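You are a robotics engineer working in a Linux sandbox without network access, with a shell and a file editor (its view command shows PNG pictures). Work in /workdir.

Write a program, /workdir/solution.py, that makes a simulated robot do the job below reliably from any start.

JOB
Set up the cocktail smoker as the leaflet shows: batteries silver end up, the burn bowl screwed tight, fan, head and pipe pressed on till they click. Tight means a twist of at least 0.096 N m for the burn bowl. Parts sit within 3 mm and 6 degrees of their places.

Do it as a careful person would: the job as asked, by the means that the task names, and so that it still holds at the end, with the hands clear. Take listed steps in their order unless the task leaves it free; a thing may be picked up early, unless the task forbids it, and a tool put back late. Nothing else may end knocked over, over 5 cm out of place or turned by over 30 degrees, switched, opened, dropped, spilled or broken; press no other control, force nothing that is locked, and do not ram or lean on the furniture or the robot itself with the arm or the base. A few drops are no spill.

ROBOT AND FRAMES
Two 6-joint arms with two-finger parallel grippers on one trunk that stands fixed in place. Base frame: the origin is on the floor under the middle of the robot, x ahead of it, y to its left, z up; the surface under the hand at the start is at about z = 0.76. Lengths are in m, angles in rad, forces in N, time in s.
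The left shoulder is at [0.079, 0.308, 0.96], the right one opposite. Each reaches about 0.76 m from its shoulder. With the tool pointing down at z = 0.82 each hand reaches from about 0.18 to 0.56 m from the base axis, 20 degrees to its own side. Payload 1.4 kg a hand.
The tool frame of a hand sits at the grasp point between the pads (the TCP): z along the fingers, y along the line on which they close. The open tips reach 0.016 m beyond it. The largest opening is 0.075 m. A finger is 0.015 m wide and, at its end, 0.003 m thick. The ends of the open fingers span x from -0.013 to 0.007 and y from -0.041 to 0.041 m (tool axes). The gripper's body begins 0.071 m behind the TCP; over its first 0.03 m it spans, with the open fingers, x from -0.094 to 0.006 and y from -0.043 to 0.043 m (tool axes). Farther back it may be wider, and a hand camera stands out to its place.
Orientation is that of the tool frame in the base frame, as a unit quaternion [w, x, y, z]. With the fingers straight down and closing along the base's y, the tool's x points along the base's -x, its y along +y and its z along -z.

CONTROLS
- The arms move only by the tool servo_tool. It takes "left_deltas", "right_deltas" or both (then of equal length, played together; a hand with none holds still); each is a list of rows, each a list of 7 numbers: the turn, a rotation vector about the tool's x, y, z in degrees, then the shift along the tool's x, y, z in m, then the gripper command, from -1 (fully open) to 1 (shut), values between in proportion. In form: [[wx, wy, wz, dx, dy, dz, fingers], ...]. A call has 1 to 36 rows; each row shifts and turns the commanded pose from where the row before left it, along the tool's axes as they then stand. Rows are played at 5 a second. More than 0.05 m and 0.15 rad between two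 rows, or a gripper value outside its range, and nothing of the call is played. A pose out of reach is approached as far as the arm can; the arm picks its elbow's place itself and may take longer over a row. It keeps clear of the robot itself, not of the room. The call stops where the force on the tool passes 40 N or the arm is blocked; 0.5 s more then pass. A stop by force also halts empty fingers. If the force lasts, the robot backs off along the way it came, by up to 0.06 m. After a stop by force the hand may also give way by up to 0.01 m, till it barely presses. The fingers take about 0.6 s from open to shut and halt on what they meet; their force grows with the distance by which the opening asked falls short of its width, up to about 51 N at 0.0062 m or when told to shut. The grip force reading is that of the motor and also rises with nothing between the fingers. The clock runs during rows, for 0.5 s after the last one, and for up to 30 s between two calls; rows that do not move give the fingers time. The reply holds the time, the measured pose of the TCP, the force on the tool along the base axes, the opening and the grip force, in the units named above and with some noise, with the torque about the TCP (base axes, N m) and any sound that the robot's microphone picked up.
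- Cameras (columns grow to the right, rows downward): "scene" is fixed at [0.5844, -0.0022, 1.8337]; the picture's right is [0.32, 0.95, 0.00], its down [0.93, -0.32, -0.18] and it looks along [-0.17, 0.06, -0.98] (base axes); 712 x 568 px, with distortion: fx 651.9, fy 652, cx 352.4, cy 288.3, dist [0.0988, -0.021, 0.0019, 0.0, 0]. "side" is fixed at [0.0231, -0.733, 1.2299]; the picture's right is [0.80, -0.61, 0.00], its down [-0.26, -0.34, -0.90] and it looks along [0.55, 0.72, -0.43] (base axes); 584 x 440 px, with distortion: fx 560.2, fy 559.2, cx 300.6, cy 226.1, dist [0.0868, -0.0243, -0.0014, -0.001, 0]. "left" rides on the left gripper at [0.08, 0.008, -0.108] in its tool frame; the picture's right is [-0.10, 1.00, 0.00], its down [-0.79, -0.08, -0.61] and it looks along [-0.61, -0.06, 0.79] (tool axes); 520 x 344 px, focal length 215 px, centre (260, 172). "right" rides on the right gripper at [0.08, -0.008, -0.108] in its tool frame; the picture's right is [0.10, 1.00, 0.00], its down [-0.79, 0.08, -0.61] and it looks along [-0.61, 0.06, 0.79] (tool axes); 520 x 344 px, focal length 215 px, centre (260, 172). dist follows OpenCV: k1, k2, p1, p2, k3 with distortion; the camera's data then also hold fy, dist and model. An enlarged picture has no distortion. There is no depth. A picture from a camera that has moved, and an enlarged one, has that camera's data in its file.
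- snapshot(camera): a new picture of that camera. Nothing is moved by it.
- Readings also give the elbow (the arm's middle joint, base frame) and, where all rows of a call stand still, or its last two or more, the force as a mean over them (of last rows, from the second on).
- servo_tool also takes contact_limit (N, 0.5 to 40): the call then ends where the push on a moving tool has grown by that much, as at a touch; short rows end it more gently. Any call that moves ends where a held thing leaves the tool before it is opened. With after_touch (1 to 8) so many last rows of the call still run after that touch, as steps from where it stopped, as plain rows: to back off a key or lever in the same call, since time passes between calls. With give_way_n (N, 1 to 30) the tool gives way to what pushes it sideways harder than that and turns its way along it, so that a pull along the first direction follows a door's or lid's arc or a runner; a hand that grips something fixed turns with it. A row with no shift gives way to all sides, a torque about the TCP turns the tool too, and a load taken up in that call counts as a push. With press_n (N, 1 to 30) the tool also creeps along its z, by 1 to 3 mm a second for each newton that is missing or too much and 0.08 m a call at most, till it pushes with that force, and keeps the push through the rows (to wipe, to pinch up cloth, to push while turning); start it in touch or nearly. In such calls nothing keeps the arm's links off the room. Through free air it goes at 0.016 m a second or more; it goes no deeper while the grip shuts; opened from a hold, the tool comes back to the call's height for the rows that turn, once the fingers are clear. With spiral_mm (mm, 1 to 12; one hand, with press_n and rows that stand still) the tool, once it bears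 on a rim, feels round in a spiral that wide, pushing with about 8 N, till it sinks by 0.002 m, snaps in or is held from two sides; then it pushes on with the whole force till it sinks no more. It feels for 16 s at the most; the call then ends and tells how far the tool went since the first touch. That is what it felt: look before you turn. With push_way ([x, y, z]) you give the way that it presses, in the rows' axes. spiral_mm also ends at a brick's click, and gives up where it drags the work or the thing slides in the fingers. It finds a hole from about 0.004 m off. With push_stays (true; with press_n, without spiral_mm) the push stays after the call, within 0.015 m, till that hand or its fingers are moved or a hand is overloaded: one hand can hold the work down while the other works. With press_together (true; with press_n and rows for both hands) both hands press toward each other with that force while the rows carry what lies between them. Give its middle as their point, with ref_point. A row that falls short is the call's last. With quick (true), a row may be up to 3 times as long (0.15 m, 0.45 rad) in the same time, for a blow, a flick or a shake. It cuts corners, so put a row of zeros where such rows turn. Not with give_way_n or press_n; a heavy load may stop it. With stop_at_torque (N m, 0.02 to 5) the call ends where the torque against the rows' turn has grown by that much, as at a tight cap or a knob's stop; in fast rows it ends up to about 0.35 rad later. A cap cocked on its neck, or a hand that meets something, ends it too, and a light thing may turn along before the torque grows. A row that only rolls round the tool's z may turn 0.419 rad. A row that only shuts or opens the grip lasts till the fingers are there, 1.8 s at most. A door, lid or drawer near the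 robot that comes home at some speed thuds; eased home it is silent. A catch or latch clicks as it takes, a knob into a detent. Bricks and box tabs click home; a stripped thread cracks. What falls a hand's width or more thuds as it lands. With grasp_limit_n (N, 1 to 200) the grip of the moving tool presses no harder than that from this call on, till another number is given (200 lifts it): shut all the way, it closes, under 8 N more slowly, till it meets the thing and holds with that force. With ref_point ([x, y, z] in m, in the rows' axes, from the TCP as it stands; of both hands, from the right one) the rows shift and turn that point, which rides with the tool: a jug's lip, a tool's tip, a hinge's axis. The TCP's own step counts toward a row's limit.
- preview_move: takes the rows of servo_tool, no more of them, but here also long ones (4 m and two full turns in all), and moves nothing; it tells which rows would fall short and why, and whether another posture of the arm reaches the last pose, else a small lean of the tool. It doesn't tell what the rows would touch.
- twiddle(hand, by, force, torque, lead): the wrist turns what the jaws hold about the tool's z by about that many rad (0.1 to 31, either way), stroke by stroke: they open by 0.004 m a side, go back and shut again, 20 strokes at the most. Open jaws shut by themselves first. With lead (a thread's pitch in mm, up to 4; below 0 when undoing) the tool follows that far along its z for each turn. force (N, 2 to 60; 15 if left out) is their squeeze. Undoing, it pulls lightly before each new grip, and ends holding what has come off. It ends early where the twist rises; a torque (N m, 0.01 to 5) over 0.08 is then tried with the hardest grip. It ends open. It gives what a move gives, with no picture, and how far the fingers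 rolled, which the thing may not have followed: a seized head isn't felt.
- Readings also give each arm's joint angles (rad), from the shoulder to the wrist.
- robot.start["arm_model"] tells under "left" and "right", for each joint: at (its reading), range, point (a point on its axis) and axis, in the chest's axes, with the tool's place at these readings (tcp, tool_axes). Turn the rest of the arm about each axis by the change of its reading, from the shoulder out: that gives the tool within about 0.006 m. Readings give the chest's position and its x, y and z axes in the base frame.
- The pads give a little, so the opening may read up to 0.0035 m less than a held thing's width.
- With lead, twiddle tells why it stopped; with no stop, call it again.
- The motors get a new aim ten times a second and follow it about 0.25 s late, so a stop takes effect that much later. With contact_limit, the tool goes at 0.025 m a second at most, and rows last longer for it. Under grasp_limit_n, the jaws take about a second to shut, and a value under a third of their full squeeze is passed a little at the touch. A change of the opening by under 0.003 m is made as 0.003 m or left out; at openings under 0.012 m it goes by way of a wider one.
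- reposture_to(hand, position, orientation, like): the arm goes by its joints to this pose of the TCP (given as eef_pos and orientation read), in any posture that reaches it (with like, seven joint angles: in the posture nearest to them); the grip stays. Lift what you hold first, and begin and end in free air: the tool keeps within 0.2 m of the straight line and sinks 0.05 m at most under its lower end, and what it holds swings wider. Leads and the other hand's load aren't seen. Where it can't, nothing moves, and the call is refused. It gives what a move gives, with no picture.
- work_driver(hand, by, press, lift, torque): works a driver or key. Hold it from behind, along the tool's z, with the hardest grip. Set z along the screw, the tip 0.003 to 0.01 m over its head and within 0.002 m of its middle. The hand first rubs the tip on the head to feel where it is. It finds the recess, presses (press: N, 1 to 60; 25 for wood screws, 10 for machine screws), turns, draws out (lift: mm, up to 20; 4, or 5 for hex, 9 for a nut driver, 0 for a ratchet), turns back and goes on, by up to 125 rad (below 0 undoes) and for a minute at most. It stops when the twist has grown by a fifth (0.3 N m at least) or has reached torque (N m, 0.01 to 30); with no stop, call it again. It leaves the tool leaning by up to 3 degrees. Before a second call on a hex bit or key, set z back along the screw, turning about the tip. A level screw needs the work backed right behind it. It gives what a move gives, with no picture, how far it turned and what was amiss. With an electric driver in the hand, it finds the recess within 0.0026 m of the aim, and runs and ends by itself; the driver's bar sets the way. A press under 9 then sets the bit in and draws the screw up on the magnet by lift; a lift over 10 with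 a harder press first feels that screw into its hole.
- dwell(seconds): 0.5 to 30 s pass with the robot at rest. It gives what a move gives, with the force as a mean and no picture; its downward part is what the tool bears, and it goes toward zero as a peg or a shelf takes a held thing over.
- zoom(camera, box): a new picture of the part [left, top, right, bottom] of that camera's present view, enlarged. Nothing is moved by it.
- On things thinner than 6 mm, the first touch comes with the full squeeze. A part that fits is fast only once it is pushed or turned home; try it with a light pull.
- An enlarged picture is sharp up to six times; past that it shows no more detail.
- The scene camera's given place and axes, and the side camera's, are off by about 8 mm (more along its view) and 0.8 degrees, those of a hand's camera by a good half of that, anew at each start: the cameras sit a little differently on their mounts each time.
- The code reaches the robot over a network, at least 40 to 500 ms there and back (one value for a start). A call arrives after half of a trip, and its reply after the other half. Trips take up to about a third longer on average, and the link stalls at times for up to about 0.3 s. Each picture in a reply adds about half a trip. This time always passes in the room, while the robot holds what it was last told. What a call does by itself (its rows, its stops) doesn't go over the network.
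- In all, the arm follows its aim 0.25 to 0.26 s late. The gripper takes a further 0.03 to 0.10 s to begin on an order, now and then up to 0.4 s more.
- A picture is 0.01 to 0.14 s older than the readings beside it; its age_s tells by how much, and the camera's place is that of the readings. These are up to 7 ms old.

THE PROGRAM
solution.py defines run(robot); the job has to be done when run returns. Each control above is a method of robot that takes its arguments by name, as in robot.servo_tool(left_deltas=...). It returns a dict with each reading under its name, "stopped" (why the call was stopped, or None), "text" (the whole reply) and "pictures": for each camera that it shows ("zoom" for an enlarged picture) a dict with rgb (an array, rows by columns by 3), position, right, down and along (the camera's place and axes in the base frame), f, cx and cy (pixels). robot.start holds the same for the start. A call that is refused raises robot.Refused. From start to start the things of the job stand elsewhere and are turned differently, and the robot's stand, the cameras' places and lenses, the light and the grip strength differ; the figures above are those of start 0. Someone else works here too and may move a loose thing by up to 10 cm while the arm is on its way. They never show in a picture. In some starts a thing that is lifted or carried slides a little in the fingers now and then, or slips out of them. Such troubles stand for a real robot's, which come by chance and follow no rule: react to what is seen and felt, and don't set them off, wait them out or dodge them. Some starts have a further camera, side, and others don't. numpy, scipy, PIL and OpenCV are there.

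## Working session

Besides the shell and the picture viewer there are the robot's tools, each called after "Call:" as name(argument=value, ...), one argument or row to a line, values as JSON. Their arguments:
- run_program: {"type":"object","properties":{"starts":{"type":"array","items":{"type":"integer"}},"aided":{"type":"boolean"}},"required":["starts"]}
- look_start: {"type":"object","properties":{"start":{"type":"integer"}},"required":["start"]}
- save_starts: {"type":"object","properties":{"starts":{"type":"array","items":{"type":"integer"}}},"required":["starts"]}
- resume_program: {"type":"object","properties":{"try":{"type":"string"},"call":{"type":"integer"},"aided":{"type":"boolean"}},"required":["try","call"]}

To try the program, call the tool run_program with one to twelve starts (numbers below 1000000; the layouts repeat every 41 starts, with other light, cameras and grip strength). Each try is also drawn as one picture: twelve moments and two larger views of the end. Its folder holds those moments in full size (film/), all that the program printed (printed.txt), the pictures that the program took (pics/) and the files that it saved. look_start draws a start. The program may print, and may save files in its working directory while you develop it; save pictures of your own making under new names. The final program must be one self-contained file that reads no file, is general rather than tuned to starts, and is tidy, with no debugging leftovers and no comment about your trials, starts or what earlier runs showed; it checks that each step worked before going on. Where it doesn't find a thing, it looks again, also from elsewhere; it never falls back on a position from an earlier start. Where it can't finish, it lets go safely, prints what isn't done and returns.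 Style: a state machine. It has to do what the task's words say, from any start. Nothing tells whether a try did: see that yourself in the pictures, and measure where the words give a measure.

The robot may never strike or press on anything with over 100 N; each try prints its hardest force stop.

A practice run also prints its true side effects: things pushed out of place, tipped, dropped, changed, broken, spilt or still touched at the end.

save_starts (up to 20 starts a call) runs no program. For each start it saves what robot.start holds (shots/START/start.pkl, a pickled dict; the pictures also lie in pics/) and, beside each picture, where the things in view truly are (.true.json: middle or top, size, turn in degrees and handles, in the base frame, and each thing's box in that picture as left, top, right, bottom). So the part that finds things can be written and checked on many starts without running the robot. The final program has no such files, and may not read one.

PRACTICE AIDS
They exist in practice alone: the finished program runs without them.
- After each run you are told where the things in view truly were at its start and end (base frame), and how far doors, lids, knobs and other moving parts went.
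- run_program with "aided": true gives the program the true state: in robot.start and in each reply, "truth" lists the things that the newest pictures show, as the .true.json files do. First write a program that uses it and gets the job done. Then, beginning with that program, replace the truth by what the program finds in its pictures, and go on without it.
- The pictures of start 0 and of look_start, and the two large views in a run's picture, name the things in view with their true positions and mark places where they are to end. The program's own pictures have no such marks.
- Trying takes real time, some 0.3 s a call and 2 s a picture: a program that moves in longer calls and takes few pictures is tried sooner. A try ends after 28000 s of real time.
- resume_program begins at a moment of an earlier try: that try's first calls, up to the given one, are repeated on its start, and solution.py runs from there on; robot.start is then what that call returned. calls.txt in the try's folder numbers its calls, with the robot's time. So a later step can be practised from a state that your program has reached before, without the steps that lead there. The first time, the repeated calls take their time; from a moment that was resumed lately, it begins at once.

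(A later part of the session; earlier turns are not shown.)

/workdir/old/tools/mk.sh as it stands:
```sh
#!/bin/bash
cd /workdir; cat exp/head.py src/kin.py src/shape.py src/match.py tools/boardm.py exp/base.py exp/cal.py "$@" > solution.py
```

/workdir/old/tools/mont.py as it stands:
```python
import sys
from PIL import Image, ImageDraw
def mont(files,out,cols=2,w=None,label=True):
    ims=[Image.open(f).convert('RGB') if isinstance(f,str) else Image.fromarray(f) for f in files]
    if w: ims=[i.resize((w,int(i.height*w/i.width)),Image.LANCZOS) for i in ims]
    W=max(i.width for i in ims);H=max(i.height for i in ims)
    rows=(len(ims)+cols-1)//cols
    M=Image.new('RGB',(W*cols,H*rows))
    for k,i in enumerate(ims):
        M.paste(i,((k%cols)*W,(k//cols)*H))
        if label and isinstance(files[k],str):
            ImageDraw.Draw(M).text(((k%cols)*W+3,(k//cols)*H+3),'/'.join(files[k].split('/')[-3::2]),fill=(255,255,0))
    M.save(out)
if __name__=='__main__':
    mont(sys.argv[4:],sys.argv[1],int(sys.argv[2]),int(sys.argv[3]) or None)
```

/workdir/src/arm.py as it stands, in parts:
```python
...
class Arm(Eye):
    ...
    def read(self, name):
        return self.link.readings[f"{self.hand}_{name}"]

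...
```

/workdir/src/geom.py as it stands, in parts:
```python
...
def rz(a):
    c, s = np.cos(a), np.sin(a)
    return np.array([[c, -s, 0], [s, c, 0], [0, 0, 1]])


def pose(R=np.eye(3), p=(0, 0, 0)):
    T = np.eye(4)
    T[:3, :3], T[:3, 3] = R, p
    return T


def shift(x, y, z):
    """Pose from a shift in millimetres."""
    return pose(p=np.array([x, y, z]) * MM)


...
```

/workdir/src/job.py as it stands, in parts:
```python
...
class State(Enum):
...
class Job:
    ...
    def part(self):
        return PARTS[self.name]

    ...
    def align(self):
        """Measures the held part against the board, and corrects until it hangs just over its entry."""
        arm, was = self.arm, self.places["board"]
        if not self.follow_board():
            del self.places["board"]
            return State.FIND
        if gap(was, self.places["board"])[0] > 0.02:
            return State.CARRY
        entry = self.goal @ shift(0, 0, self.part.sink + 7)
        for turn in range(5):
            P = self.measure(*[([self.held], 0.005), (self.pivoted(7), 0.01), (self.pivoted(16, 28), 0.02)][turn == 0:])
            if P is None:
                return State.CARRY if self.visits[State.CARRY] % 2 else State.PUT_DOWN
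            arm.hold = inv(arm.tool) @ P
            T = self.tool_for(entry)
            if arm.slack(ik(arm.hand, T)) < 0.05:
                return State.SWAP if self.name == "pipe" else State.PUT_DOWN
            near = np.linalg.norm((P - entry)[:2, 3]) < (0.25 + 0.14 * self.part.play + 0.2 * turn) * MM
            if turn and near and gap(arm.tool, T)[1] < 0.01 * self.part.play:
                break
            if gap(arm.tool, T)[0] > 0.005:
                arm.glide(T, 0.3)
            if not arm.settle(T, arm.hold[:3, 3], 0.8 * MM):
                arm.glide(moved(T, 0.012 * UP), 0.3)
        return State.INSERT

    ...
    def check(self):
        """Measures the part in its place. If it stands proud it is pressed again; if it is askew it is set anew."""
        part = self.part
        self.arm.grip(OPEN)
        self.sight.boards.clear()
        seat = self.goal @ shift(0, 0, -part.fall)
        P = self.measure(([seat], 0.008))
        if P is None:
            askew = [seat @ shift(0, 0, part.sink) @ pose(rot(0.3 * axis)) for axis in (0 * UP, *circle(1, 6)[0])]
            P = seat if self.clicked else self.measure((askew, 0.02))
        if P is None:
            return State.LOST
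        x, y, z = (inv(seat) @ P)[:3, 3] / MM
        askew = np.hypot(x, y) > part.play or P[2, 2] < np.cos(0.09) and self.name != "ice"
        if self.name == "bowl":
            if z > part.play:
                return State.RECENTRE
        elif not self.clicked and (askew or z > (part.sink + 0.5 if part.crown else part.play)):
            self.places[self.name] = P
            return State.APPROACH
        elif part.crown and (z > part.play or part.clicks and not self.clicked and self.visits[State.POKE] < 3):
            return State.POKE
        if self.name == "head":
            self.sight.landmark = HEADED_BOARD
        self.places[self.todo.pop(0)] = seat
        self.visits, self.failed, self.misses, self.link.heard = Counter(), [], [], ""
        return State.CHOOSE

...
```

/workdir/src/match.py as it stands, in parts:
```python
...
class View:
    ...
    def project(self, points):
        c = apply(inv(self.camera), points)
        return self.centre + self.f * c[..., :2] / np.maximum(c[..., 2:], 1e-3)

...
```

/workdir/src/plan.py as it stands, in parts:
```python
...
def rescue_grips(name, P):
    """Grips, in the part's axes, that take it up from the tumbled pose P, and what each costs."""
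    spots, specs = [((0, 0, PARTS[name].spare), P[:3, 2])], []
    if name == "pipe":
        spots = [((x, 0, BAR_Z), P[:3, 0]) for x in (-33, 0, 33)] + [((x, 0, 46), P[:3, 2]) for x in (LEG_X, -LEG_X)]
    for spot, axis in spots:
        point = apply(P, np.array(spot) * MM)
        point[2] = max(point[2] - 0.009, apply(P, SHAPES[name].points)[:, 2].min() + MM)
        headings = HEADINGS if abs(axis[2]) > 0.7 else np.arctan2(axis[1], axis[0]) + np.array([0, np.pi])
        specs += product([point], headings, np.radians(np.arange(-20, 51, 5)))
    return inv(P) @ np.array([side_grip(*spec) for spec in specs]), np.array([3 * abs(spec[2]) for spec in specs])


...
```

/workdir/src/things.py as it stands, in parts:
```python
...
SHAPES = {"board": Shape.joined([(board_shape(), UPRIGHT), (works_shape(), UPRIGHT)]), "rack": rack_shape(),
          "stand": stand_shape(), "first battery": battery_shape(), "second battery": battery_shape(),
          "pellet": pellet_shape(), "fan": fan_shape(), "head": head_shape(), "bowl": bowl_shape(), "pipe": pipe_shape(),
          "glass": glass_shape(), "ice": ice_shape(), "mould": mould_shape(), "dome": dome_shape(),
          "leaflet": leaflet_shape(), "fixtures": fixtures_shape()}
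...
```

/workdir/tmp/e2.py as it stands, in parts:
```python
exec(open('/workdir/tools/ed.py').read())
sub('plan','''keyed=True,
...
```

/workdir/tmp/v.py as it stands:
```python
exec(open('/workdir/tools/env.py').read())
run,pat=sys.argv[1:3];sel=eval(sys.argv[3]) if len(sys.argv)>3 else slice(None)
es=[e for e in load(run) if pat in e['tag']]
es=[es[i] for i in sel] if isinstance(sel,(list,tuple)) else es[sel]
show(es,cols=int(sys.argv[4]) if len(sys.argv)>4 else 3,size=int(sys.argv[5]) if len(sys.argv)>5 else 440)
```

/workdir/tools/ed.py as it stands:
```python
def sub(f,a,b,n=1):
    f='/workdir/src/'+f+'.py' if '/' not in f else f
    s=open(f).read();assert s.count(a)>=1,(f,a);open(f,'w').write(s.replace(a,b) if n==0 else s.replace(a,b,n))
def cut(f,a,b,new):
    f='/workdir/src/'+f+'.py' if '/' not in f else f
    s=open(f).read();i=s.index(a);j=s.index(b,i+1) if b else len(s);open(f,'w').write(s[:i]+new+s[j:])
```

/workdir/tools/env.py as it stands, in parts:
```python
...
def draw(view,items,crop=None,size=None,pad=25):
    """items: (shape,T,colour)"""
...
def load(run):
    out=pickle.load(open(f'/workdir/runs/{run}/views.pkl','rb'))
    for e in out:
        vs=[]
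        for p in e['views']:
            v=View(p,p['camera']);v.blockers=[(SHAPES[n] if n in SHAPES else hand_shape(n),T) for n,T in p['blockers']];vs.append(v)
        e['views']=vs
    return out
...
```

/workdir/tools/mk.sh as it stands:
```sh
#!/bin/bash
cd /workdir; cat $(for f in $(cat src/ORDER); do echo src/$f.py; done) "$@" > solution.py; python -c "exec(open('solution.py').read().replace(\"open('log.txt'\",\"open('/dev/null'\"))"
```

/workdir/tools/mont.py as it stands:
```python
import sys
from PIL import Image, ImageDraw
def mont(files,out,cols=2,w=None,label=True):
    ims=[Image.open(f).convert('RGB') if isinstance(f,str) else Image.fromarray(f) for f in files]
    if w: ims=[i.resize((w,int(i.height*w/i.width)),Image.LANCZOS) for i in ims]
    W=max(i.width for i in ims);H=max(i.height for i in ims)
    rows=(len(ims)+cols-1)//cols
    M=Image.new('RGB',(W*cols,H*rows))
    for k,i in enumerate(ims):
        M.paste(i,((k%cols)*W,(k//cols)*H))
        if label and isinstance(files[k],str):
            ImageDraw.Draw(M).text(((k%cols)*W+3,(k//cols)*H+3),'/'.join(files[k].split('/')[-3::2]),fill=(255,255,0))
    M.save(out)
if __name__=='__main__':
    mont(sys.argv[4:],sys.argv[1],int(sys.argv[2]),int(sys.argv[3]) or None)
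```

```bash
cd /workdir && sed -i 's/for x in (-33, 0, 33)\]/for x in (-27, 0, 27)]/' src/plan.py; awk '/== carry \[.dome/{f=1} /== approach \[.pipe/{exit} f{print}' runs/031_start10/log.txt | cut -c1-200; awk '$1>=544 && $1<=632' runs/031_start10/trace.txt | grep -B1 insert | cut -c1-260; python tmp/v.py 031_start10 'dome' '[4,5,9,13]' 4 440
```

```text
== carry ['dome'] t 739.6 real 1175 call 544
== align ['dome'] t 749.3 real 1191 call 546
  set board [531.13  91.52 759.61] -86.8
  locate dome 0.67 198 moved [0.2 0.6 0.0 deg | 1.9 1.9 0.3 mm] goal [-0.7 1.3 70.4 deg | 1.1 -2.2 78.8 mm] 2
  settle True [ 0.14 -0.02  0.79]
  locate dome 0.64 207 moved [1.6 -0.4 0.7 deg | 0.8 1.8 -0.2 mm] goal [1.7 0.7 70.9 deg | -1.3 1.5 14.1 mm] 2
  settle True [-0.59 -0.03  0.04]
  locate dome 0.63 215 moved [-0.1 -0.1 0.0 deg | 0.3 -0.3 0.2 mm] goal [0.0 -0.1 70.9 deg | 0.3 -0.4 13.7 mm] 2
== insert ['dome'] t 763.1 real 1221 call 568
    play [0.6 -1.0 70.7 deg | 2.1 4.9 9.1 mm] F [-1.29 -0.8   4.73] M [0.18, 0.01, 0.02] w 23.3
  locate dome 0.60 209 moved [-0.6 1.5 -0.0 deg | -2.9 -1.4 0.2 mm] goal [-0.9 0.0 70.7 deg | 2.5 1.8 9.3 mm] 2
    play [0.3 -0.9 70.4 deg | 2.0 5.0 22.1 mm] F [-0.6 -0.8 -2.8] M [0.0, -0.02, -0.02] w 23.3
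== align ['dome'] t 769.8 real 1236 call 578
  set board [532.38  91.86 760.09] -86.6
  locate dome 0.62 202 moved [-0.3 2.1 -0.0 deg | -2.8 -0.2 -1.0 mm] goal [-1.2 0.7 70.3 deg | 1.6 1.2 21.0 mm] 2
  settle True [-0.19 -0.17 -0.13]
  locate dome 0.65 206 moved [0.4 1.3 0.7 deg | -1.3 2.8 0.1 mm] goal [-0.5 1.4 71.5 deg | -2.9 -0.5 13.5 mm] 2
  settle True [-0.44 -0.63  0.04]
  locate dome 0.65 205 moved [-0.2 -0.2 0.1 deg | 0.2 -0.1 -0.1 mm] goal [-0.3 -0.3 71.5 deg | 0.8 -0.3 13.4 mm] 2
== insert ['dome'] t 784.4 real 1262 call 598
    play [1.0 -1.5 71.5 deg | 3.5 8.2 8.2 mm] F [-0.36 -0.19  3.6 ] M [0.12, 0.07, 0.06] w 23.1
  locate dome 0.66 207 moved [-0.1 2.4 0.0 deg | -5.2 -0.9 -0.0 mm] goal [-0.6 0.6 71.5 deg | 2.7 3.1 8.0 mm] 2
    play [1.2 -1.7 71.7 deg | 3.9 10.1 21.1 mm] F [ 0.5  0.2 -3.3] M [0.04, 0.0, 0.03] w 23.1
== align ['dome'] t 790.8 real 1278 call 608
  set board [531.81  89.77 760.26] -86.6
  locate dome 0.59 203 moved [0.6 2.3 0.0 deg | -4.8 -0.8 -1.0 mm] goal [0.3 0.6 71.7 deg | 1.1 6.0 19.9 mm] 2
  settle True [0.09 0.39 1.65]
  locate dome 0.60 210 moved [-0.6 0.7 -0.9 deg | -2.2 -3.7 0.8 mm] goal [-1.1 0.2 70.8 deg | 2.4 -3.1 16.0 mm] 2
  settle True [0.18 0.09 0.5 ]
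  locate dome 0.65 211 moved [-0.1 -0.0 0.0 deg | 0.2 0.0 -0.5 mm] goal [-0.0 -0.1 70.8 deg | -0.0 0.4 13.5 mm] 2
== insert ['dome'] t 803.0 real 1302 call 627
    play [0.4 -0.2 71.0 deg | -1.2 2.9 0.4 mm] F [-0.07 -0.18  1.51] M [0.13, 0.07, 0.02] w 23.1
== release ['dome'] t 806.4 real 1308 call 628
  grip (32,) 32.1 0.1
== check ['dome'] t 809.5 real 1312 call 630
  grip (75.0,) 74.6 0.1
  locate dome 0.65 252 moved [-1.0 -0.6 -0.0 deg | 0.6 -2.3 1.1 mm] goal [-1.0 -0.6 -0.0 deg | 0.6 -2.3 1.1 mm] 2
563 align left 11 part [0.1 0.0 70.9 deg | -0.0 -0.6 13.5 mm] lag [ -4.  -2.  -3. -16. -11.  -2.] way [-1  1  1 -1 -1 -1] sag [  2. -19.  -7. -13.  -5.   2.] F [-0.3, 0.1, -1.1] M [0.03, 0.01, 0.04] w 23.5
569 insert left 10 part [0.6 -1.0 70.7 deg | 2.1 4.9 9.1 mm] lag [ -3.  16.  25. -13.  -7.   2.] way [-1  1  1 -1 -1 -1] sag [  2. -18.  -8. -13.  -5.   2.] F [-0.5, -0.2, 4.9] M [0.18, 0.01, 0.02] w 23.3
578 insert left 6 part [0.3 -0.9 70.4 deg | 2.0 5.0 22.1 mm] lag [ -0. -37.  -2. -20.  -4.   3.] way [-1 -1 -1  1 -1 -1] sag [  2. -18.  -8. -13.  -5.   2.] F [-0.6, -0.8, -2.8] M [0.0, -0.02, -0.02] w 23.3
--
593 align left 11 part [-0.2 0.1 71.4 deg | 0.6 -0.5 13.5 mm] lag [  7.  -9.   5. -26.   5.  11.] way [ 1  1  1 -1  1  1] sag [  1. -20.  -7. -17.  -5.   4.] F [0.0, 0.1, -1.5] M [0.0, 0.01, -0.01] w 23.3
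599 insert left 10 part [1.0 -1.5 71.5 deg | 3.5 8.2 8.2 mm] lag [ 3. 12. 21.  1. -1. 12.] way [ 1  1  1 -1  1  1] sag [  1. -21.  -6. -18.  -4.   5.] F [-0.4, -0.9, 4.0] M [0.12, 0.07, 0.06] w 23.1
608 insert left 5 part [1.2 -1.7 71.7 deg | 3.9 10.1 21.1 mm] lag [  5. -36.  -9. -12.  -2.   6.] way [ 1 -1 -1  1  1  1] sag [  1. -21.  -6. -18.  -4.   5.] F [0.5, 0.2, -3.3] M [0.04, 0.0, 0.03] w 23.1
--
622 align left 11 part [-0.0 -0.0 70.8 deg | -0.1 0.2 14.0 mm] lag [ -1.  -7.   3. -26.  -5.  11.] way [-1  1  1 -1 -1  1] sag [  3. -22.  -4. -21.  -1.   5.] F [0.3, -0.1, -0.9] M [0.0, 0.06, -0.03] w 23.1
628 insert left 10 part [0.4 -0.2 71.0 deg | -1.2 2.9 0.4 mm] lag [ -1.   4.  12.  -4. -11.  11.] way [-1  1  1 -1 -1  1] sag [  3. -21.  -4. -22.  -0.   6.] F [0.2, -0.3, 1.6] M [0.13, 0.07, 0.02] w 23.1
```

View /workdir/tmp/a.png

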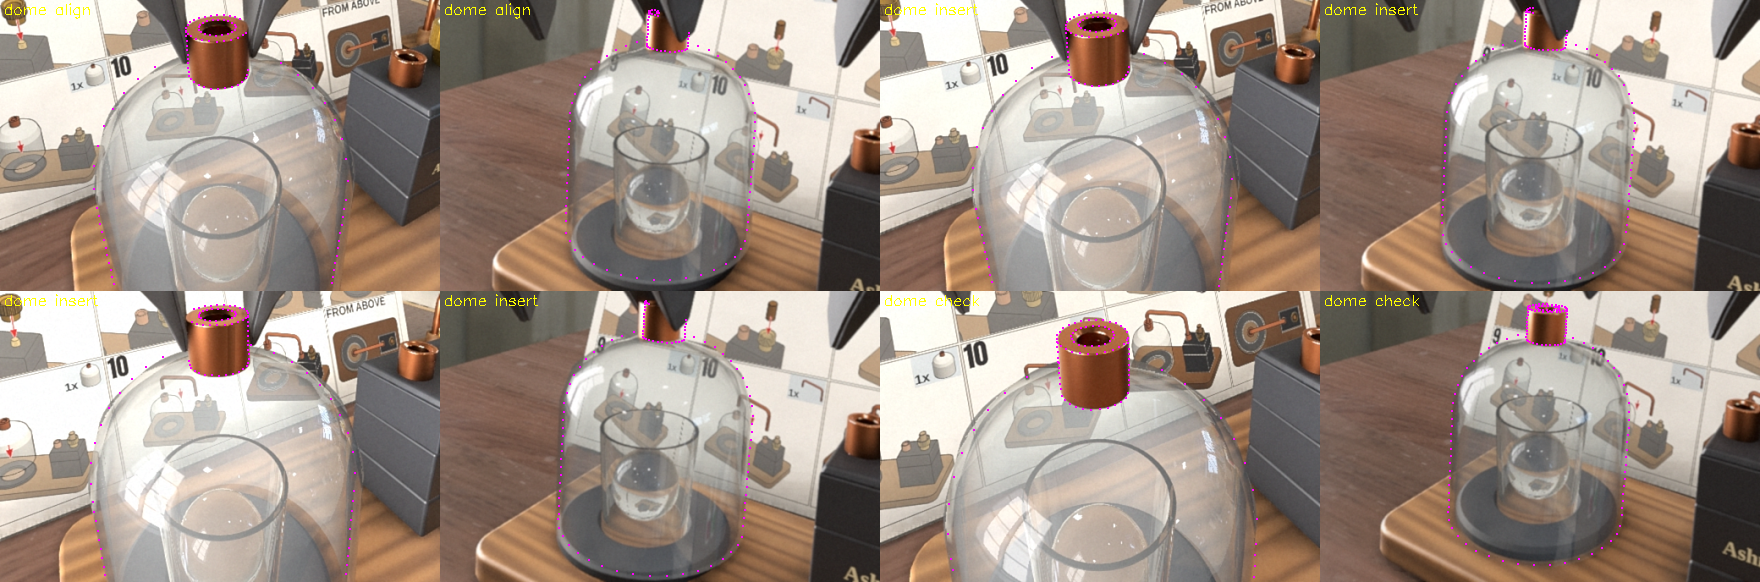

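```bash
cd /workdir && cat > tmp/e.py <<'EOF'
exec(open('/workdir/tools/ed.py').read())
sub('job','''        """Measures the held part against the board, and corrects until it hangs just over its entry."""''','''        """Measures the held part against the board, and corrects until it hangs just over its entry.

        If it has met the entry's edge more than once, it is tried a little to one side after another.
        """''')
sub('job','''        entry = self.goal @ shift(0, 0, self.part.sink + 7)
''','''        tries = self.visits[State.INSERT]
        entry = self.goal @ shift(*rz(2.4 * tries) @ [np.clip(tries - 1, 0, 2) / 2, 0, self.part.sink + 7])
''')
sub('job','askew = np.hypot(x, y) > part.play or','askew = np.hypot(x, y) > part.play + 1 or')
EOF
python tmp/e.py; (timeout 500 python tools/mock.py 7 from:dome 2>&1 | tail -3); tools/mk.sh exp/dev.py; cp -r src old/src_033
```

```text
dome t=5 ('left', '2.0', '(-4 20)', '(-14 20)') None: approach grasp [0.35 0.01 0.96] (47 45) 60 carry align insert release check 
pipe t=46 ('right', '7.7', '(20 40)', '(6 30)') ('(94 35)', '(-19 51)'): approach grasp hand_over [ 0.4  -0.09  1.  ] (73 45) 42 carry align insert press release check The smoker is set up.
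finish 127.99999999999999 42 cpu 14.961967945098877
```

Call:
run_program(
  starts=[12,13,14,15],
)

```text
start 12: the program ran to its end; ended at 1009 s after 715 calls; force stops 0; side effects: none; picture: runs/033_start12/film.png
truly, at the start (base frame, m): battery middle [0.562, -0.133, 0.799], turned -102.0 degrees; battery middle [0.551, -0.184, 0.799], turned -102.0 degrees; oak pellet middle [0.54, -0.235, 0.789], turned -102.0 degrees; rocks glass middle [0.364, 0.281, 0.792], turned -84.0 degrees; ice ball middle [0.359, 0.363, 0.783], turned -51.0 degrees; smoke dome middle [0.534, 0.423, 0.825], turned -93.0 degrees; fan wheel middle [0.423, -0.015, 0.767], turned -70.0 degrees; smoker head middle [0.444, -0.2, 0.782], turned -95.0 degrees; burn bowl middle [0.379, -0.219, 0.773], turned -87.0 degrees; smoke pipe middle [0.726, -0.213, 0.815], turned 83.0 degrees; saucer middle [0.273, -0.767, 0.93], turned -176.0 degrees; smoker board middle [0.529, 0.102, 0.806], turned -86.0 degrees; shot glass middle [0.089, -0.79, 0.95], turned -176.0 degrees; ice mould middle [0.359, 0.363, 0.765], turned -51.0 degrees; top left island unit drawer middle [0.028, -0.711, 0.783], slid to 0.0 (shut 0.0, open 0.475); hibiscus bottle middle [0.576, -0.625, 0.793], turned 7.0 degrees
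truly, at the end (base frame, m): battery middle [0.543, 0.039, 0.829], turned -68.0 degrees; battery middle [0.523, 0.038, 0.829], turned -80.0 degrees; oak pellet middle [0.536, 0.001, 0.89], turned -75.0 degrees; rocks glass middle [0.525, 0.163, 0.812], turned -100.0 degrees; ice ball middle [0.522, 0.161, 0.81], turned -76.0 degrees; smoke dome middle [0.523, 0.163, 0.845], turned -109.0 degrees; fan wheel middle [0.535, 0.007, 0.849], turned -34.0 degrees; smoker head middle [0.535, 0.019, 0.857], turned -87.0 degrees; burn bowl middle [0.536, 0.001, 0.876], turned 116.0 degrees; smoke pipe middle [0.529, 0.102, 0.906], turned -85.0 degrees; ice mould middle [0.359, 0.363, 0.765], turned -51.0 degrees; saucer middle [0.273, -0.767, 0.93], turned -176.0 degrees; shot glass middle [0.089, -0.79, 0.95], turned -176.0 degrees; top left island unit drawer middle [0.028, -0.711, 0.783], slid to 0.0 (shut 0.0, open 0.475)
truly, parts that move: top left island unit drawer slides from 0 (shut) to 475 (open) mm: 0 at the start, 0 to 0 on the way, 0 at the end
The smoker is set up.

start 13: the program ran to its end; ended at 332 s after 296 calls; force stops 0; side effects: none; picture: runs/033_start13/film.png
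truly, at the start (base frame, m): battery middle [0.506, -0.144, 0.799], turned -81.0 degrees; battery middle [0.515, -0.195, 0.799], turned -81.0 degrees; oak pellet middle [0.523, -0.246, 0.789], turned -81.0 degrees; rocks glass middle [0.384, 0.263, 0.792], turned -126.0 degrees; ice ball middle [0.424, 0.427, 0.783], turned -93.0 degrees; smoke dome middle [0.597, 0.393, 0.825], turned -63.0 degrees; fan wheel middle [0.4, -0.117, 0.767], turned -56.0 degrees; smoker head middle [0.428, -0.226, 0.782], turned -97.0 degrees; burn bowl middle [0.412, -0.31, 0.773], turned -98.0 degrees; smoke pipe middle [0.646, -0.247, 0.815], turned 88.0 degrees; parts holder middle [0.515, -0.195, 0.774], turned -81.0 degrees; smoker board middle [0.524, 0.068, 0.806], turned -89.0 degrees; parts holder middle [0.646, -0.247, 0.791], turned -92.0 degrees; leaflet middle [0.7, 0.069, 0.905], turned -89.0 degrees
truly, at the end (base frame, m): battery middle [0.505, -0.143, 0.799], turned -81.0 degrees; battery middle [0.535, 0.004, 0.829], turned -61.0 degrees; oak pellet middle [0.376, -0.026, 0.768], turned -61.0 degrees; rocks glass middle [0.384, 0.263, 0.792], turned -126.0 degrees; ice ball middle [0.424, 0.427, 0.783], turned -93.0 degrees; smoke dome middle [0.597, 0.393, 0.825], turned -63.0 degrees; fan wheel middle [0.4, -0.117, 0.767], turned -56.0 degrees; smoker head middle [0.428, -0.226, 0.782], turned -97.0 degrees; burn bowl middle [0.412, -0.31, 0.773], turned -98.0 degrees; smoke pipe middle [0.646, -0.247, 0.815], turned 88.0 degrees; saucer middle [0.217, -0.785, 0.93], turned -179.0 degrees; ice mould middle [0.424, 0.427, 0.765], turned -93.0 degrees; shot glass middle [0.033, -0.797, 0.95], turned -179.0 degrees
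Not done: second battery, fan, head, bowl, pellet, glass, ice, dome, pipe

start 14: the program ran to its end; ended at 1082 s after 656 calls; force stops 0; side effects: none; picture: runs/033_start14/film.png
truly, at the start (base frame, m): battery middle [0.525, -0.215, 0.799], turned -94.0 degrees; battery middle [0.522, -0.267, 0.799], turned -94.0 degrees; oak pellet middle [0.518, -0.319, 0.789], turned -94.0 degrees; rocks glass middle [0.418, 0.211, 0.792], turned -120.0 degrees; ice ball middle [0.438, 0.337, 0.783], turned -66.0 degrees; smoke dome middle [0.573, 0.257, 0.825], turned -95.0 degrees; fan wheel middle [0.372, -0.063, 0.767], turned -95.0 degrees; smoker head middle [0.422, -0.287, 0.782], turned -113.0 degrees; burn bowl middle [0.413, -0.377, 0.773], turned -110.0 degrees; smoke pipe middle [0.638, -0.295, 0.815], turned 100.0 degrees; saucer middle [0.226, -0.811, 0.93], turned 179.0 degrees; smoker board middle [0.553, 0.034, 0.806], turned -91.0 degrees; shot glass middle [0.041, -0.818, 0.95], turned 179.0 degrees; top left island unit drawer middle [-0.013, -0.735, 0.783], slid to 0.0 (shut 0.0, open 0.475); ice mould middle [0.438, 0.337, 0.765], turned -66.0 degrees; hibiscus bottle middle [0.539, -0.693, 0.793], turned 2.0 degrees
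truly, at the end (base frame, m): battery middle [0.562, -0.029, 0.829], turned -69.0 degrees; battery middle [0.541, -0.029, 0.829], turned -69.0 degrees; oak pellet middle [0.552, -0.066, 0.89], turned -60.0 degrees; rocks glass middle [0.554, 0.097, 0.812], turned -142.0 degrees; ice ball middle [0.555, 0.095, 0.81], turned -98.0 degrees; smoke dome middle [0.553, 0.096, 0.845], turned -120.0 degrees; fan wheel middle [0.551, -0.06, 0.849], turned -109.0 degrees; smoker head middle [0.552, -0.048, 0.856], turned -91.0 degrees; burn bowl middle [0.551, -0.066, 0.876], turned 107.0 degrees; smoke pipe middle [0.552, 0.036, 0.904], turned -90.0 degrees; saucer middle [0.226, -0.811, 0.93], turned 179.0 degrees; ice mould middle [0.438, 0.337, 0.765], turned -66.0 degrees; shot glass middle [0.041, -0.818, 0.95], turned 179.0 degrees
truly, parts that move: top left island unit drawer slides from 0 (shut) to 475 (open) mm: 0 at the start, 0 to 0 on the way, 0 at the end
The smoker is set up.

start 15: the program ran to its end; ended at 1302 s after 691 calls; force stops 0; side effects: none; picture: runs/033_start15/film.png
truly, at the start (base frame, m): battery middle [0.507, -0.185, 0.799], turned -77.0 degrees; battery middle [0.518, -0.235, 0.799], turned -77.0 degrees; oak pellet middle [0.53, -0.286, 0.789], turned -77.0 degrees; rocks glass middle [0.522, 0.201, 0.792], turned -100.0 degrees; ice ball middle [0.438, 0.371, 0.783], turned -80.0 degrees; smoke dome middle [0.681, 0.311, 0.825], turned -64.0 degrees; fan wheel middle [0.384, -0.09, 0.767], turned -82.0 degrees; smoker head middle [0.362, -0.288, 0.782], turned -126.0 degrees; burn bowl middle [0.351, -0.375, 0.773], turned -115.0 degrees; smoke pipe middle [0.691, -0.336, 0.815], turned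 96.0 degrees; parts holder middle [0.518, -0.235, 0.774], turned -77.0 degrees; smoker board middle [0.518, 0.015, 0.806], turned -94.0 degrees; ice mould middle [0.438, 0.371, 0.765], turned -80.0 degrees; parts holder middle [0.691, -0.337, 0.791], turned -84.0 degrees; leaflet middle [0.681, -0.005, 0.905], turned -95.0 degrees
truly, at the end (base frame, m): battery middle [0.523, -0.049, 0.829], turned -54.0 degrees; battery middle [0.503, -0.048, 0.829], turned -74.0 degrees; oak pellet middle [0.512, -0.085, 0.89], turned -64.0 degrees; rocks glass middle [0.522, 0.076, 0.812], turned -125.0 degrees; ice ball middle [0.522, 0.076, 0.81], turned -114.0 degrees; smoke dome middle [0.521, 0.076, 0.845], turned -88.0 degrees; fan wheel middle [0.511, -0.079, 0.849], turned -105.0 degrees; smoker head middle [0.512, -0.068, 0.857], turned -95.0 degrees; burn bowl middle [0.511, -0.085, 0.876], turned 102.0 degrees; smoke pipe middle [0.518, 0.016, 0.905], turned -93.0 degrees; ice mould middle [0.438, 0.371, 0.765], turned -80.0 degrees; saucer middle [0.144, -0.811, 0.93], turned 176.0 degrees
The smoker is set up.
```

```bash
cd /workdir; python tools/sum.py 033_start12 033_start13 033_start14 033_start15 | cut -c1-900
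```

```text
# 033_start12
  'first battery' t0 FIND@0 calibrate a@63 (right 5.8 (8 40) (44 40))  0.82 0.87 g c align x2 0.80/2(-0.2 0.0 40.7) i p r check 0.73/2(0.4 0.3 -0.2)
  'second battery' t128 a@109 (right 5.6 (8 35) (34 35))  0.77 0.85 g c align x3 0.83/2(0.0 0.3 39.1) i p r check 0.71/2(-0.2 -0.1 -0.4)
  'fan' t200 a@165 (left 4.3 (-51 30) (-16 30))  0.88 0.82 g c align x3 0.64/2(-0.6 0.6 17.5) i p !['heard: snap'] r check 0.76/2(-0.2 0.4 -1.2)
  'head' t273 a@219 (right 5.4 (27 40) (35 40))  0.90 0.88 g c align x2 0.68/2(0.6 -0.3 11.8) i 0.66/2(0.4 0.1 4.4) align x3 0.68/2(0.7 0.6 12.3) i p r check 0.75/2(0.3 0.0 0.5) POKE@300 !['heard: snap'] check 0.78/2(0.2 -0.1 -1.2)
  'bowl' t396 a@320 (right 3.3 (10 35) (34 35))  0.90 0.88 g c align x3 0.78/2(0.5 -0.4 16.1) i thread 0.70/2(0.3 0.2 3.2) ssssssssss T T T r check 0.78/2(-0.0 -0.2 -0.6)
  'pellet' t614 a@428 (right 4.6 (8 35) (34 35))  0.90 0.88 g c align x3 0.85/2(-0.5 0.3 21.8) i p r check 0.83/2(0.0 -0.1 -0.2)
  'glass' t676 a@479 (left 1.8 (0 15) (-16 15))  0.85 0.85 g c align x4 0.63/2(-0.7 0.7 13.3) i r check 0.69/2(0.1 -0.5 -0.3)
  'ice' t760 a@541 (left 2.2 (10 15) (-16 15))  0.96 0.93 g c align x3 0.76/2(-0.1 0.8 8.2) i r check 0.70/2(1.4 -3.1 -39.0)
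  'dome' t822 a@590 (left 2.5 (0 25) (-16 25))  0.84 0.85 g c align x3 0.68/2(-0.3 0.3 14.3) i r check 0.74/2(-0.3 -1.7 -0.1)
  'pipe' t882 a@639 (right 14.6 (31 56) (4 40)) (relay ([19.   -3.21 81.83]) (-108 49)) 0.78 0.76 g hand_over 0.90 0.89 c align x3 0.71/2(-0.6 -0.1 22.2) i 0.78/2(-0.0 0.2 11.6) p !['heard: snap'] r check 0.75/2(-0.1 -0.6 -1.6)
   t996 FINISH@713 B:
# 033_start13
  'first battery' t0 FIND@0 calibrate FIND@63 a@82 (right 4.6 (8 30) (38 30))  0.56 0.65 g c align MOVED[2.4 0.5 1.2|-5.2 -4.7 11.0] MOVED[-16.0 1.6 3.3|-12.2 -26.8 22.3] x2 0.49/2(-6.9 27.7 75.0) PUT_DOWN@103 a@109 (right 4.6 (40 30) (38 30))  0.17 LOST@111 FIND@111 a@121 (right 4.7 (20 30) (38 30))  0.83 0.85 g c align x3 0.82/2(0.2 -0.5 37.9) i 0.83/2(-1.1 2.2 33.7) align x3 0.83/2(0.7 -0.2 38.8) i p r check 0.75/2(0.9 -0.3 -0.2)
  'second battery' t247 a@208 (right 5.2 (8 30) (18 30))  0.41 LOST@210 FIND@210 a@221 (right 5.3 (27 30) (18 30))  0.31 LOST@223 FIND@223 a@233 (right 5.4 (-10 30) (18 30))  0.22 LOST@235 FIND@235 a@245 (right 5.2 (-0 30) (18 30))  0.29 LOST@247 FIND@247 a@257 (right 5.3 (-20 30) (18 30))  0.28 LOST@259 FIND@259 a@269   LOST@269 FIND@269 a@278   LOST@278 FIND@278 a@287   LOST@287 FIND@287 a@296   LOST@296 GIVE_UP@296 FINISH@296 B:
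# 033_start14
  'first battery' t0 FIND@0 calibrate a@63 (right 5.3 (17 35) (40 35))  0.81 0.81 g c align x3 0.80/2(-0.6 -0.2 39.6) i p r check 0.71/2(0.4 0.3 -0.4)
  'second battery' t163 a@116 (right 5.2 (-3 30) (20 30))  0.71 0.82 g c align x3 0.80/2(0.3 -0.3 39.3) i p r check 0.75/2(0.4 -0.2 -0.4)
  'fan' t238 a@168 (right 4.3 (34 30) (20 30))  0.89 0.81 g c align x2 0.68/2(0.3 -0.2 14.9) i p !['heard: snap'] r check 0.82/2(-0.1 -0.2 -1.2)
  'head' t320 a@217 (right 4.9 (9 35) (30 35))  0.83 0.82 g c align x2 0.70/2(0.3 -0.1 12.9) i 0.67/2(0.2 0.3 4.5) p !['heard: snap'] r check 0.77/2(0.2 0.1 -0.7)
  'bowl' t390 a@269 (right 2.9 (-8 30) (30 30))  0.88 0.85 g c align x3 0.69/2(-0.4 0.2 15.3) i thread 0.74/2(0.5 0.9 2.6) ssssssssss T T T r check 0.66/2(0.0 -0.5 -0.1)
  'pellet' t635 a@376 (right 4.6 (-3 35) (30 35))  0.88 0.86 g c align x3 0.84/2(0.0 -0.1 20.5) i p r check 0.83/2(-0.3 0.2 0.2)
  'glass' t706 a@426 (left 2.7 (2 25) (-20 25))  0.85 0.88 g c align x3 0.69/2(-0.0 -0.2 12.9) i r check 0.71/2(-0.4 -0.3 -0.1)
  'ice' t774 a@473 (left 3.1 (12 25) (-20 25))  0.89 0.92 g c align x2 0.82/2(0.8 0.4 7.9) i r check 0.71/2(0.7 0.7 -38.8)
  'dome' t836 a@514 (left 3.3 (2 35) (-20 35))  0.76 0.80 g c align x5 0.72/2(-0.3 -0.4 13.5) i r check 0.75/2(-0.8 -1.3 0.2)
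  'pipe' t919 a@575 (right 10.0 (12 30) (0 50)) (relay ([19.   -3.83 81.21]) (-22 56)) 0.66 0.84 g hand_over 0.64 0.71 c align MOVED[1.2 0.3 1.6|-1.0 -5.8 2.8] x4 0.60/2(-0.8 -0.4 21.7) i p !['heard: snap'] r check 0.79/2(-0.5 0.7 -2.1)
   t1068 FINISH@654 B:
# 033_start15
  'first battery' t0 FIND@0 calibrate a@63 (right 4.3 (12 25) (35 25))  0.72 0.79 g c align x3 0.73/2(0.3 -0.3 39.4) i p r check 0.73/2(0.1 -0.5 -0.3)
  'second battery' t191 a@118 (right 4.8 (12 25) (15 25))  0.73 0.77 g c align x4 0.77/2(-0.6 -0.1 40.0) i p r check 0.81/2(0.1 0.1 -0.5)
  'fan' t292 a@179 (right 3.3 (39 15) (15 15))  0.85 0.81 g c align x2 0.63/2(0.2 -0.4 17.4) i p !['heard: snap'] r check 0.76/2(-0.3 0.0 -1.2)
  'head' t389 a@230 (right 4.0 (3 25) (35 25))  0.80 0.82 g c align x4 0.69/2(-0.0 0.4 13.4) i p !['heard: snap'] r check 0.78/2(0.3 0.1 -0.7)
  'bowl' t488 a@290 (right 2.0 (-11 20) (25 20))  0.84 0.84 g c align x3 0.66/2(-0.4 -0.1 15.8) i thread 0.79/2(0.1 0.1 3.0) sssssssss T T T r check 0.71/2(-0.1 -0.7 -0.5)
  'pellet' t754 a@396 (right 3.3 (12 20) (25 20))  0.87 0.88 g c align x3 0.79/2(0.3 0.4 22.2) i p r check 0.80/2(-0.4 -0.2 -0.3)
  'glass' t840 a@448 (left 2.2 (-1 20) (-25 20))  0.91 0.89 g c align x4 0.63/2(-0.0 -0.7 13.9) i r check 0.65/2(0.2 -0.9 -0.4)
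  'ice' t945 a@508 (left 2.6 (9 20) (-25 20))  0.85 0.87 g c align x2 0.85/2(-0.0 0.9 6.8) i r check 0.71/2(-0.2 0.3 -39.1)
  'dome' t1021 a@551 (left 4.6 (-1 50) (-25 50))  0.87 0.83 g c align x3 0.62/2(-0.2 0.1 13.4) i r check 0.75/2(-0.5 -1.2 -0.1)
  'pipe' t1113 a@602 (right 9.7 (6 40) (-5 40)) (relay ([19.   -3.21 81.83]) (-25 60)) 0.79 0.87 g hand_over 0.68 0.63 c align MOVED[-0.2 4.2 3.2|-6.1 -5.9 2.0] x4 0.61/2(0.8 -0.1 22.0) i 0.65/2(1.2 -0.9 11.7) p !['heard: snap'] r check 0.73/2(-0.3 -1.0 -1.6)
   t1285 FINISH@689 B:
```

```bash
cd /workdir && grep -v "settle\|  grip\|play" runs/033_start13/log.txt | head -75 | cut -c1-190; cat > tmp/t9.py <<'EOF'
exec(open('/workdir/tools/env.py').read())
es=load('033_start13');ims=[]
ov=[e for e in es if e['tag'].startswith('overview')]
print([e['tag'] for e in ov])
for e in ov[:4]:
    v=e['views'][0];P=pose(rz(np.radians(-81)),[.515,-.195,.76]);v.blockers=[]
    c=v.project(P[:3,3]).astype(int);r=int(v.f*.15/np.linalg.norm(v.eye-P[:3,3]))
    im=np.uint8(v.rgb)[max(c[1]-r,0):c[1]+r,max(c[0]-r,0):c[0]+r];ims.append(cv2.resize(im,(480,480),interpolation=cv2.INTER_CUBIC))
for e in [e for e in es if 'approach' in e['tag']][:2]:
    ims.append(draw(e['views'][0],[(SHAPES[n],T,(255,0,255)) for n,T in e['fits']],None,480))
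mont(ims,'tmp/a.png',3)
EOF
python tmp/t9.py
```

```text
== find ['first battery'] t 0.0 real 0 call 0
  spot Search(span=360, step=6, grain=5, least=0.5) 0.78 359 [516.2   89.61 752.  ] -89
  set board [516.2   89.61 760.  ] -88.9
  spot Search(span=360, step=8, grain=4, least=0.55) 0.66 298 [ 511.02 -172.1   757.87] 100
  spot Search(span=360, step=8, grain=4, least=0.5) 0.75 178 [ 639.13 -220.23  757.58] -91
  spot Search(span=360, step=12, grain=3, least=0.55) 0.48 154 [ 426.49 -201.68  760.39] -94
  spot Search(span=36, step=12, grain=1.5, least=0.6) 0.91 169 [396.3  -95.91 759.61] 17
  spot Search(span=1, step=1, grain=1.5, least=0.55) 0.66 115 [586.64 480.49 759.84] 0
  spot Search(span=1, step=1, grain=2, least=0.6) 0.91 101 [413.27 447.23 758.97] -0
  spot Search(span=1, step=1, grain=3, least=0.45) 0.83 137 [585.63 413.6  757.36] -0
  spot Search(span=1, step=1, grain=2, least=0.42) 0.73 141 [375.45 279.9  758.32] -0
== calibrate ['first battery'] t 6.9 real 37 call 11
  fingers left 0.84 375 [0.1 -0.2 -0.6 deg | 3.3 2.6 -3.4 mm] sd [0.1 0.1 0.1 deg | 0.1 0.0 0.1 mm]
  fingers right 0.85 377 [-0.2 0.5 -0.0 deg | 6.1 -3.2 -2.8 mm] sd [0.1 0.1 0.1 deg | 0.1 0.0 0.1 mm]
== find ['first battery'] t 71.3 real 124 call 63
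  spot Search(span=360, step=12, grain=3, least=0.55) 0.50 154 [ 434.05 -240.75  760.85] -102
  spot Search(span=360, step=12, grain=3, least=0.55) 0.81 159 [ 427.79 -245.56  754.44] -99
== approach ['first battery'] t 77.0 real 146 call 82
  plan ('right', '4.6', '(8 30)', '(38 30)') None
  locate first battery 0.56 77 moved [5.7 0.6 0.1 deg | -1.0 15.0 -14.3 mm] 1
  locate first battery 0.65 75 moved [-0.4 0.5 0.0 deg | -2.3 -0.2 -1.7 mm] 1
== grasp ['first battery'] t 90.5 real 161 call 86
== carry ['first battery'] t 100.8 real 172 call 91
== align ['first battery'] t 111.9 real 188 call 93
  set board [537.07  50.56 760.6 ] -91.8
  locate first battery 0.33 105 moved [2.4 0.5 1.2 deg | -5.2 -4.7 11.0 mm] goal [1.9 -3.1 -138.4 deg | 2.2 6.4 63.8 mm] 2
  locate first battery 0.49 52 moved [-16.0 1.6 3.3 deg | -12.2 -26.8 22.3 mm] goal [-4.9 19.5 -135.3 deg | -6.9 27.7 75.0 mm] 2
== put_down ['first battery'] t 111.9 real 198 call 103
== approach ['first battery'] t 133.7 real 227 call 109
  plan ('right', '4.6', '(40 30)', '(38 30)') None
  locate first battery 0.17 103 moved [-0.4 0.7 -1.4 deg | -6.2 -3.4 0.8 mm] 1
== lost ['first battery'] t 138.6 real 236 call 111
== find ['first battery'] t 138.6 real 236 call 111
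  spot Search(span=1, step=1, grain=1.2, least=0.55) 0.77 74 [ 518.23 -214.5   773.51] 0
  spot Search(span=360, step=12, grain=1.2, least=0.55) 0.56 104 [ 812.28 -102.55  760.58] 179
== approach ['first battery'] t 143.4 real 250 call 121
  plan ('right', '4.7', '(20 30)', '(38 30)') None
  locate first battery 0.83 58 moved [-0.3 -0.6 -0.0 deg | 0.0 2.2 -3.3 mm] 1
  locate first battery 0.85 70 moved [-0.2 -0.4 -0.0 deg | -0.1 0.5 0.3 mm] 1
== grasp ['first battery'] t 154.5 real 267 call 125
== carry ['first battery'] t 164.8 real 280 call 130
== align ['first battery'] t 174.3 real 298 call 132
  set board [537.87  49.81 761.51] -92.0
  locate first battery 0.82 132 moved [-0.6 0.8 -0.4 deg | -2.3 -1.7 2.8 mm] goal [-2.1 0.2 109.8 deg | 2.5 -4.5 52.4 mm] 2
  locate first battery 0.81 143 moved [-0.2 -0.2 0.0 deg | -0.2 1.2 0.5 mm] goal [-0.2 -0.4 109.9 deg | -0.8 -0.3 39.3 mm] 2
  locate first battery 0.82 144 moved [0.0 0.2 -0.1 deg | -0.2 -0.0 -0.1 mm] goal [-0.3 0.3 109.8 deg | 0.2 -0.5 37.9 mm] 2
== insert ['first battery'] t 190.5 real 332 call 155
  locate first battery 0.83 139 moved [-0.1 -0.3 0.0 deg | 0.4 0.2 1.1 mm] goal [0.6 -0.2 109.8 deg | -1.1 2.2 33.7 mm] 2
== align ['first battery'] t 197.7 real 347 call 165
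  set board [539.01  48.88 761.91] -92.0
  locate first battery 0.84 132 moved [0.5 0.3 -0.6 deg | 0.6 -1.4 -0.8 mm] goal [0.9 0.6 109.0 deg | -1.5 3.4 47.8 mm] 2
  locate first battery 0.83 138 moved [0.2 -0.1 -0.7 deg | 0.8 -1.8 0.9 mm] goal [0.1 -0.1 108.6 deg | 1.9 0.9 40.5 mm] 2
  locate first battery 0.83 138 moved [0.1 -0.0 0.0 deg | -0.0 -0.2 0.0 mm] goal [-0.0 -0.0 108.6 deg | 0.7 -0.2 38.8 mm] 2
== insert ['first battery'] t 227.3 real 401 call 190
== press ['first battery'] t 233.5 real 412 call 192
== release ['first battery'] t 242.2 real 430 call 197
== check ['first battery'] t 245.2 real 433 call 199
  locate first battery 0.75 97 moved [-0.1 -0.1 -0.0 deg | 0.9 -0.3 -0.2 mm] goal [-0.1 -0.1 -0.0 deg | 0.9 -0.3 -0.2 mm] 2
== approach ['second battery'] t 246.8 real 439 call 208
  plan ('right', '5.2', '(8 30)', '(18 30)') None
  locate second battery 0.41 86 moved [3.3 -0.0 0.4 deg | 0.6 10.2 -6.7 mm] 1
== lost ['second battery'] t 254.2 real 449 call 210
== find ['second battery'] t 254.2 real 449 call 210
  spot Search(span=360, step=8, grain=4, least=0.55) 0.64 231 [ 519.32 -214.46  762.9 ] 97
== approach ['second battery'] t 263.0 real 465 call 221
  plan ('right', '5.3', '(27 30)', '(18 30)') None
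  locate second battery 0.31 78 moved [5.9 0.6 1.3 deg | -0.0 14.6 -14.9 mm] 1
== lost ['second battery'] t 273.0 real 477 call 223
== find ['second battery'] t 273.0 real 477 call 223
  spot Search(span=1, step=1, grain=1.2, least=0.55) 0.74 76 [ 520.87 -210.92  774.42] -0
  spot Search(span=360, step=12, grain=1.2, least=0.55) 0.56 69 [797.95 400.43 759.75] -93
== approach ['second battery'] t 277.3 real 490 call 233
  plan ('right', '5.4', '(-10 30)', '(18 30)') None
  locate second battery 0.22 103 moved [1.8 -1.4 3.9 deg | 15.2 16.0 6.8 mm] 1
== lost ['second battery'] t 287.1 real 502 call 235
['overview scene', 'overview scene', 'overview right', 'overview scene', 'overview scene', 'overview scene', 'overview scene', 'overview scene', 'overview scene', 'overview scene', 'overview scene', 'overview scene']
```

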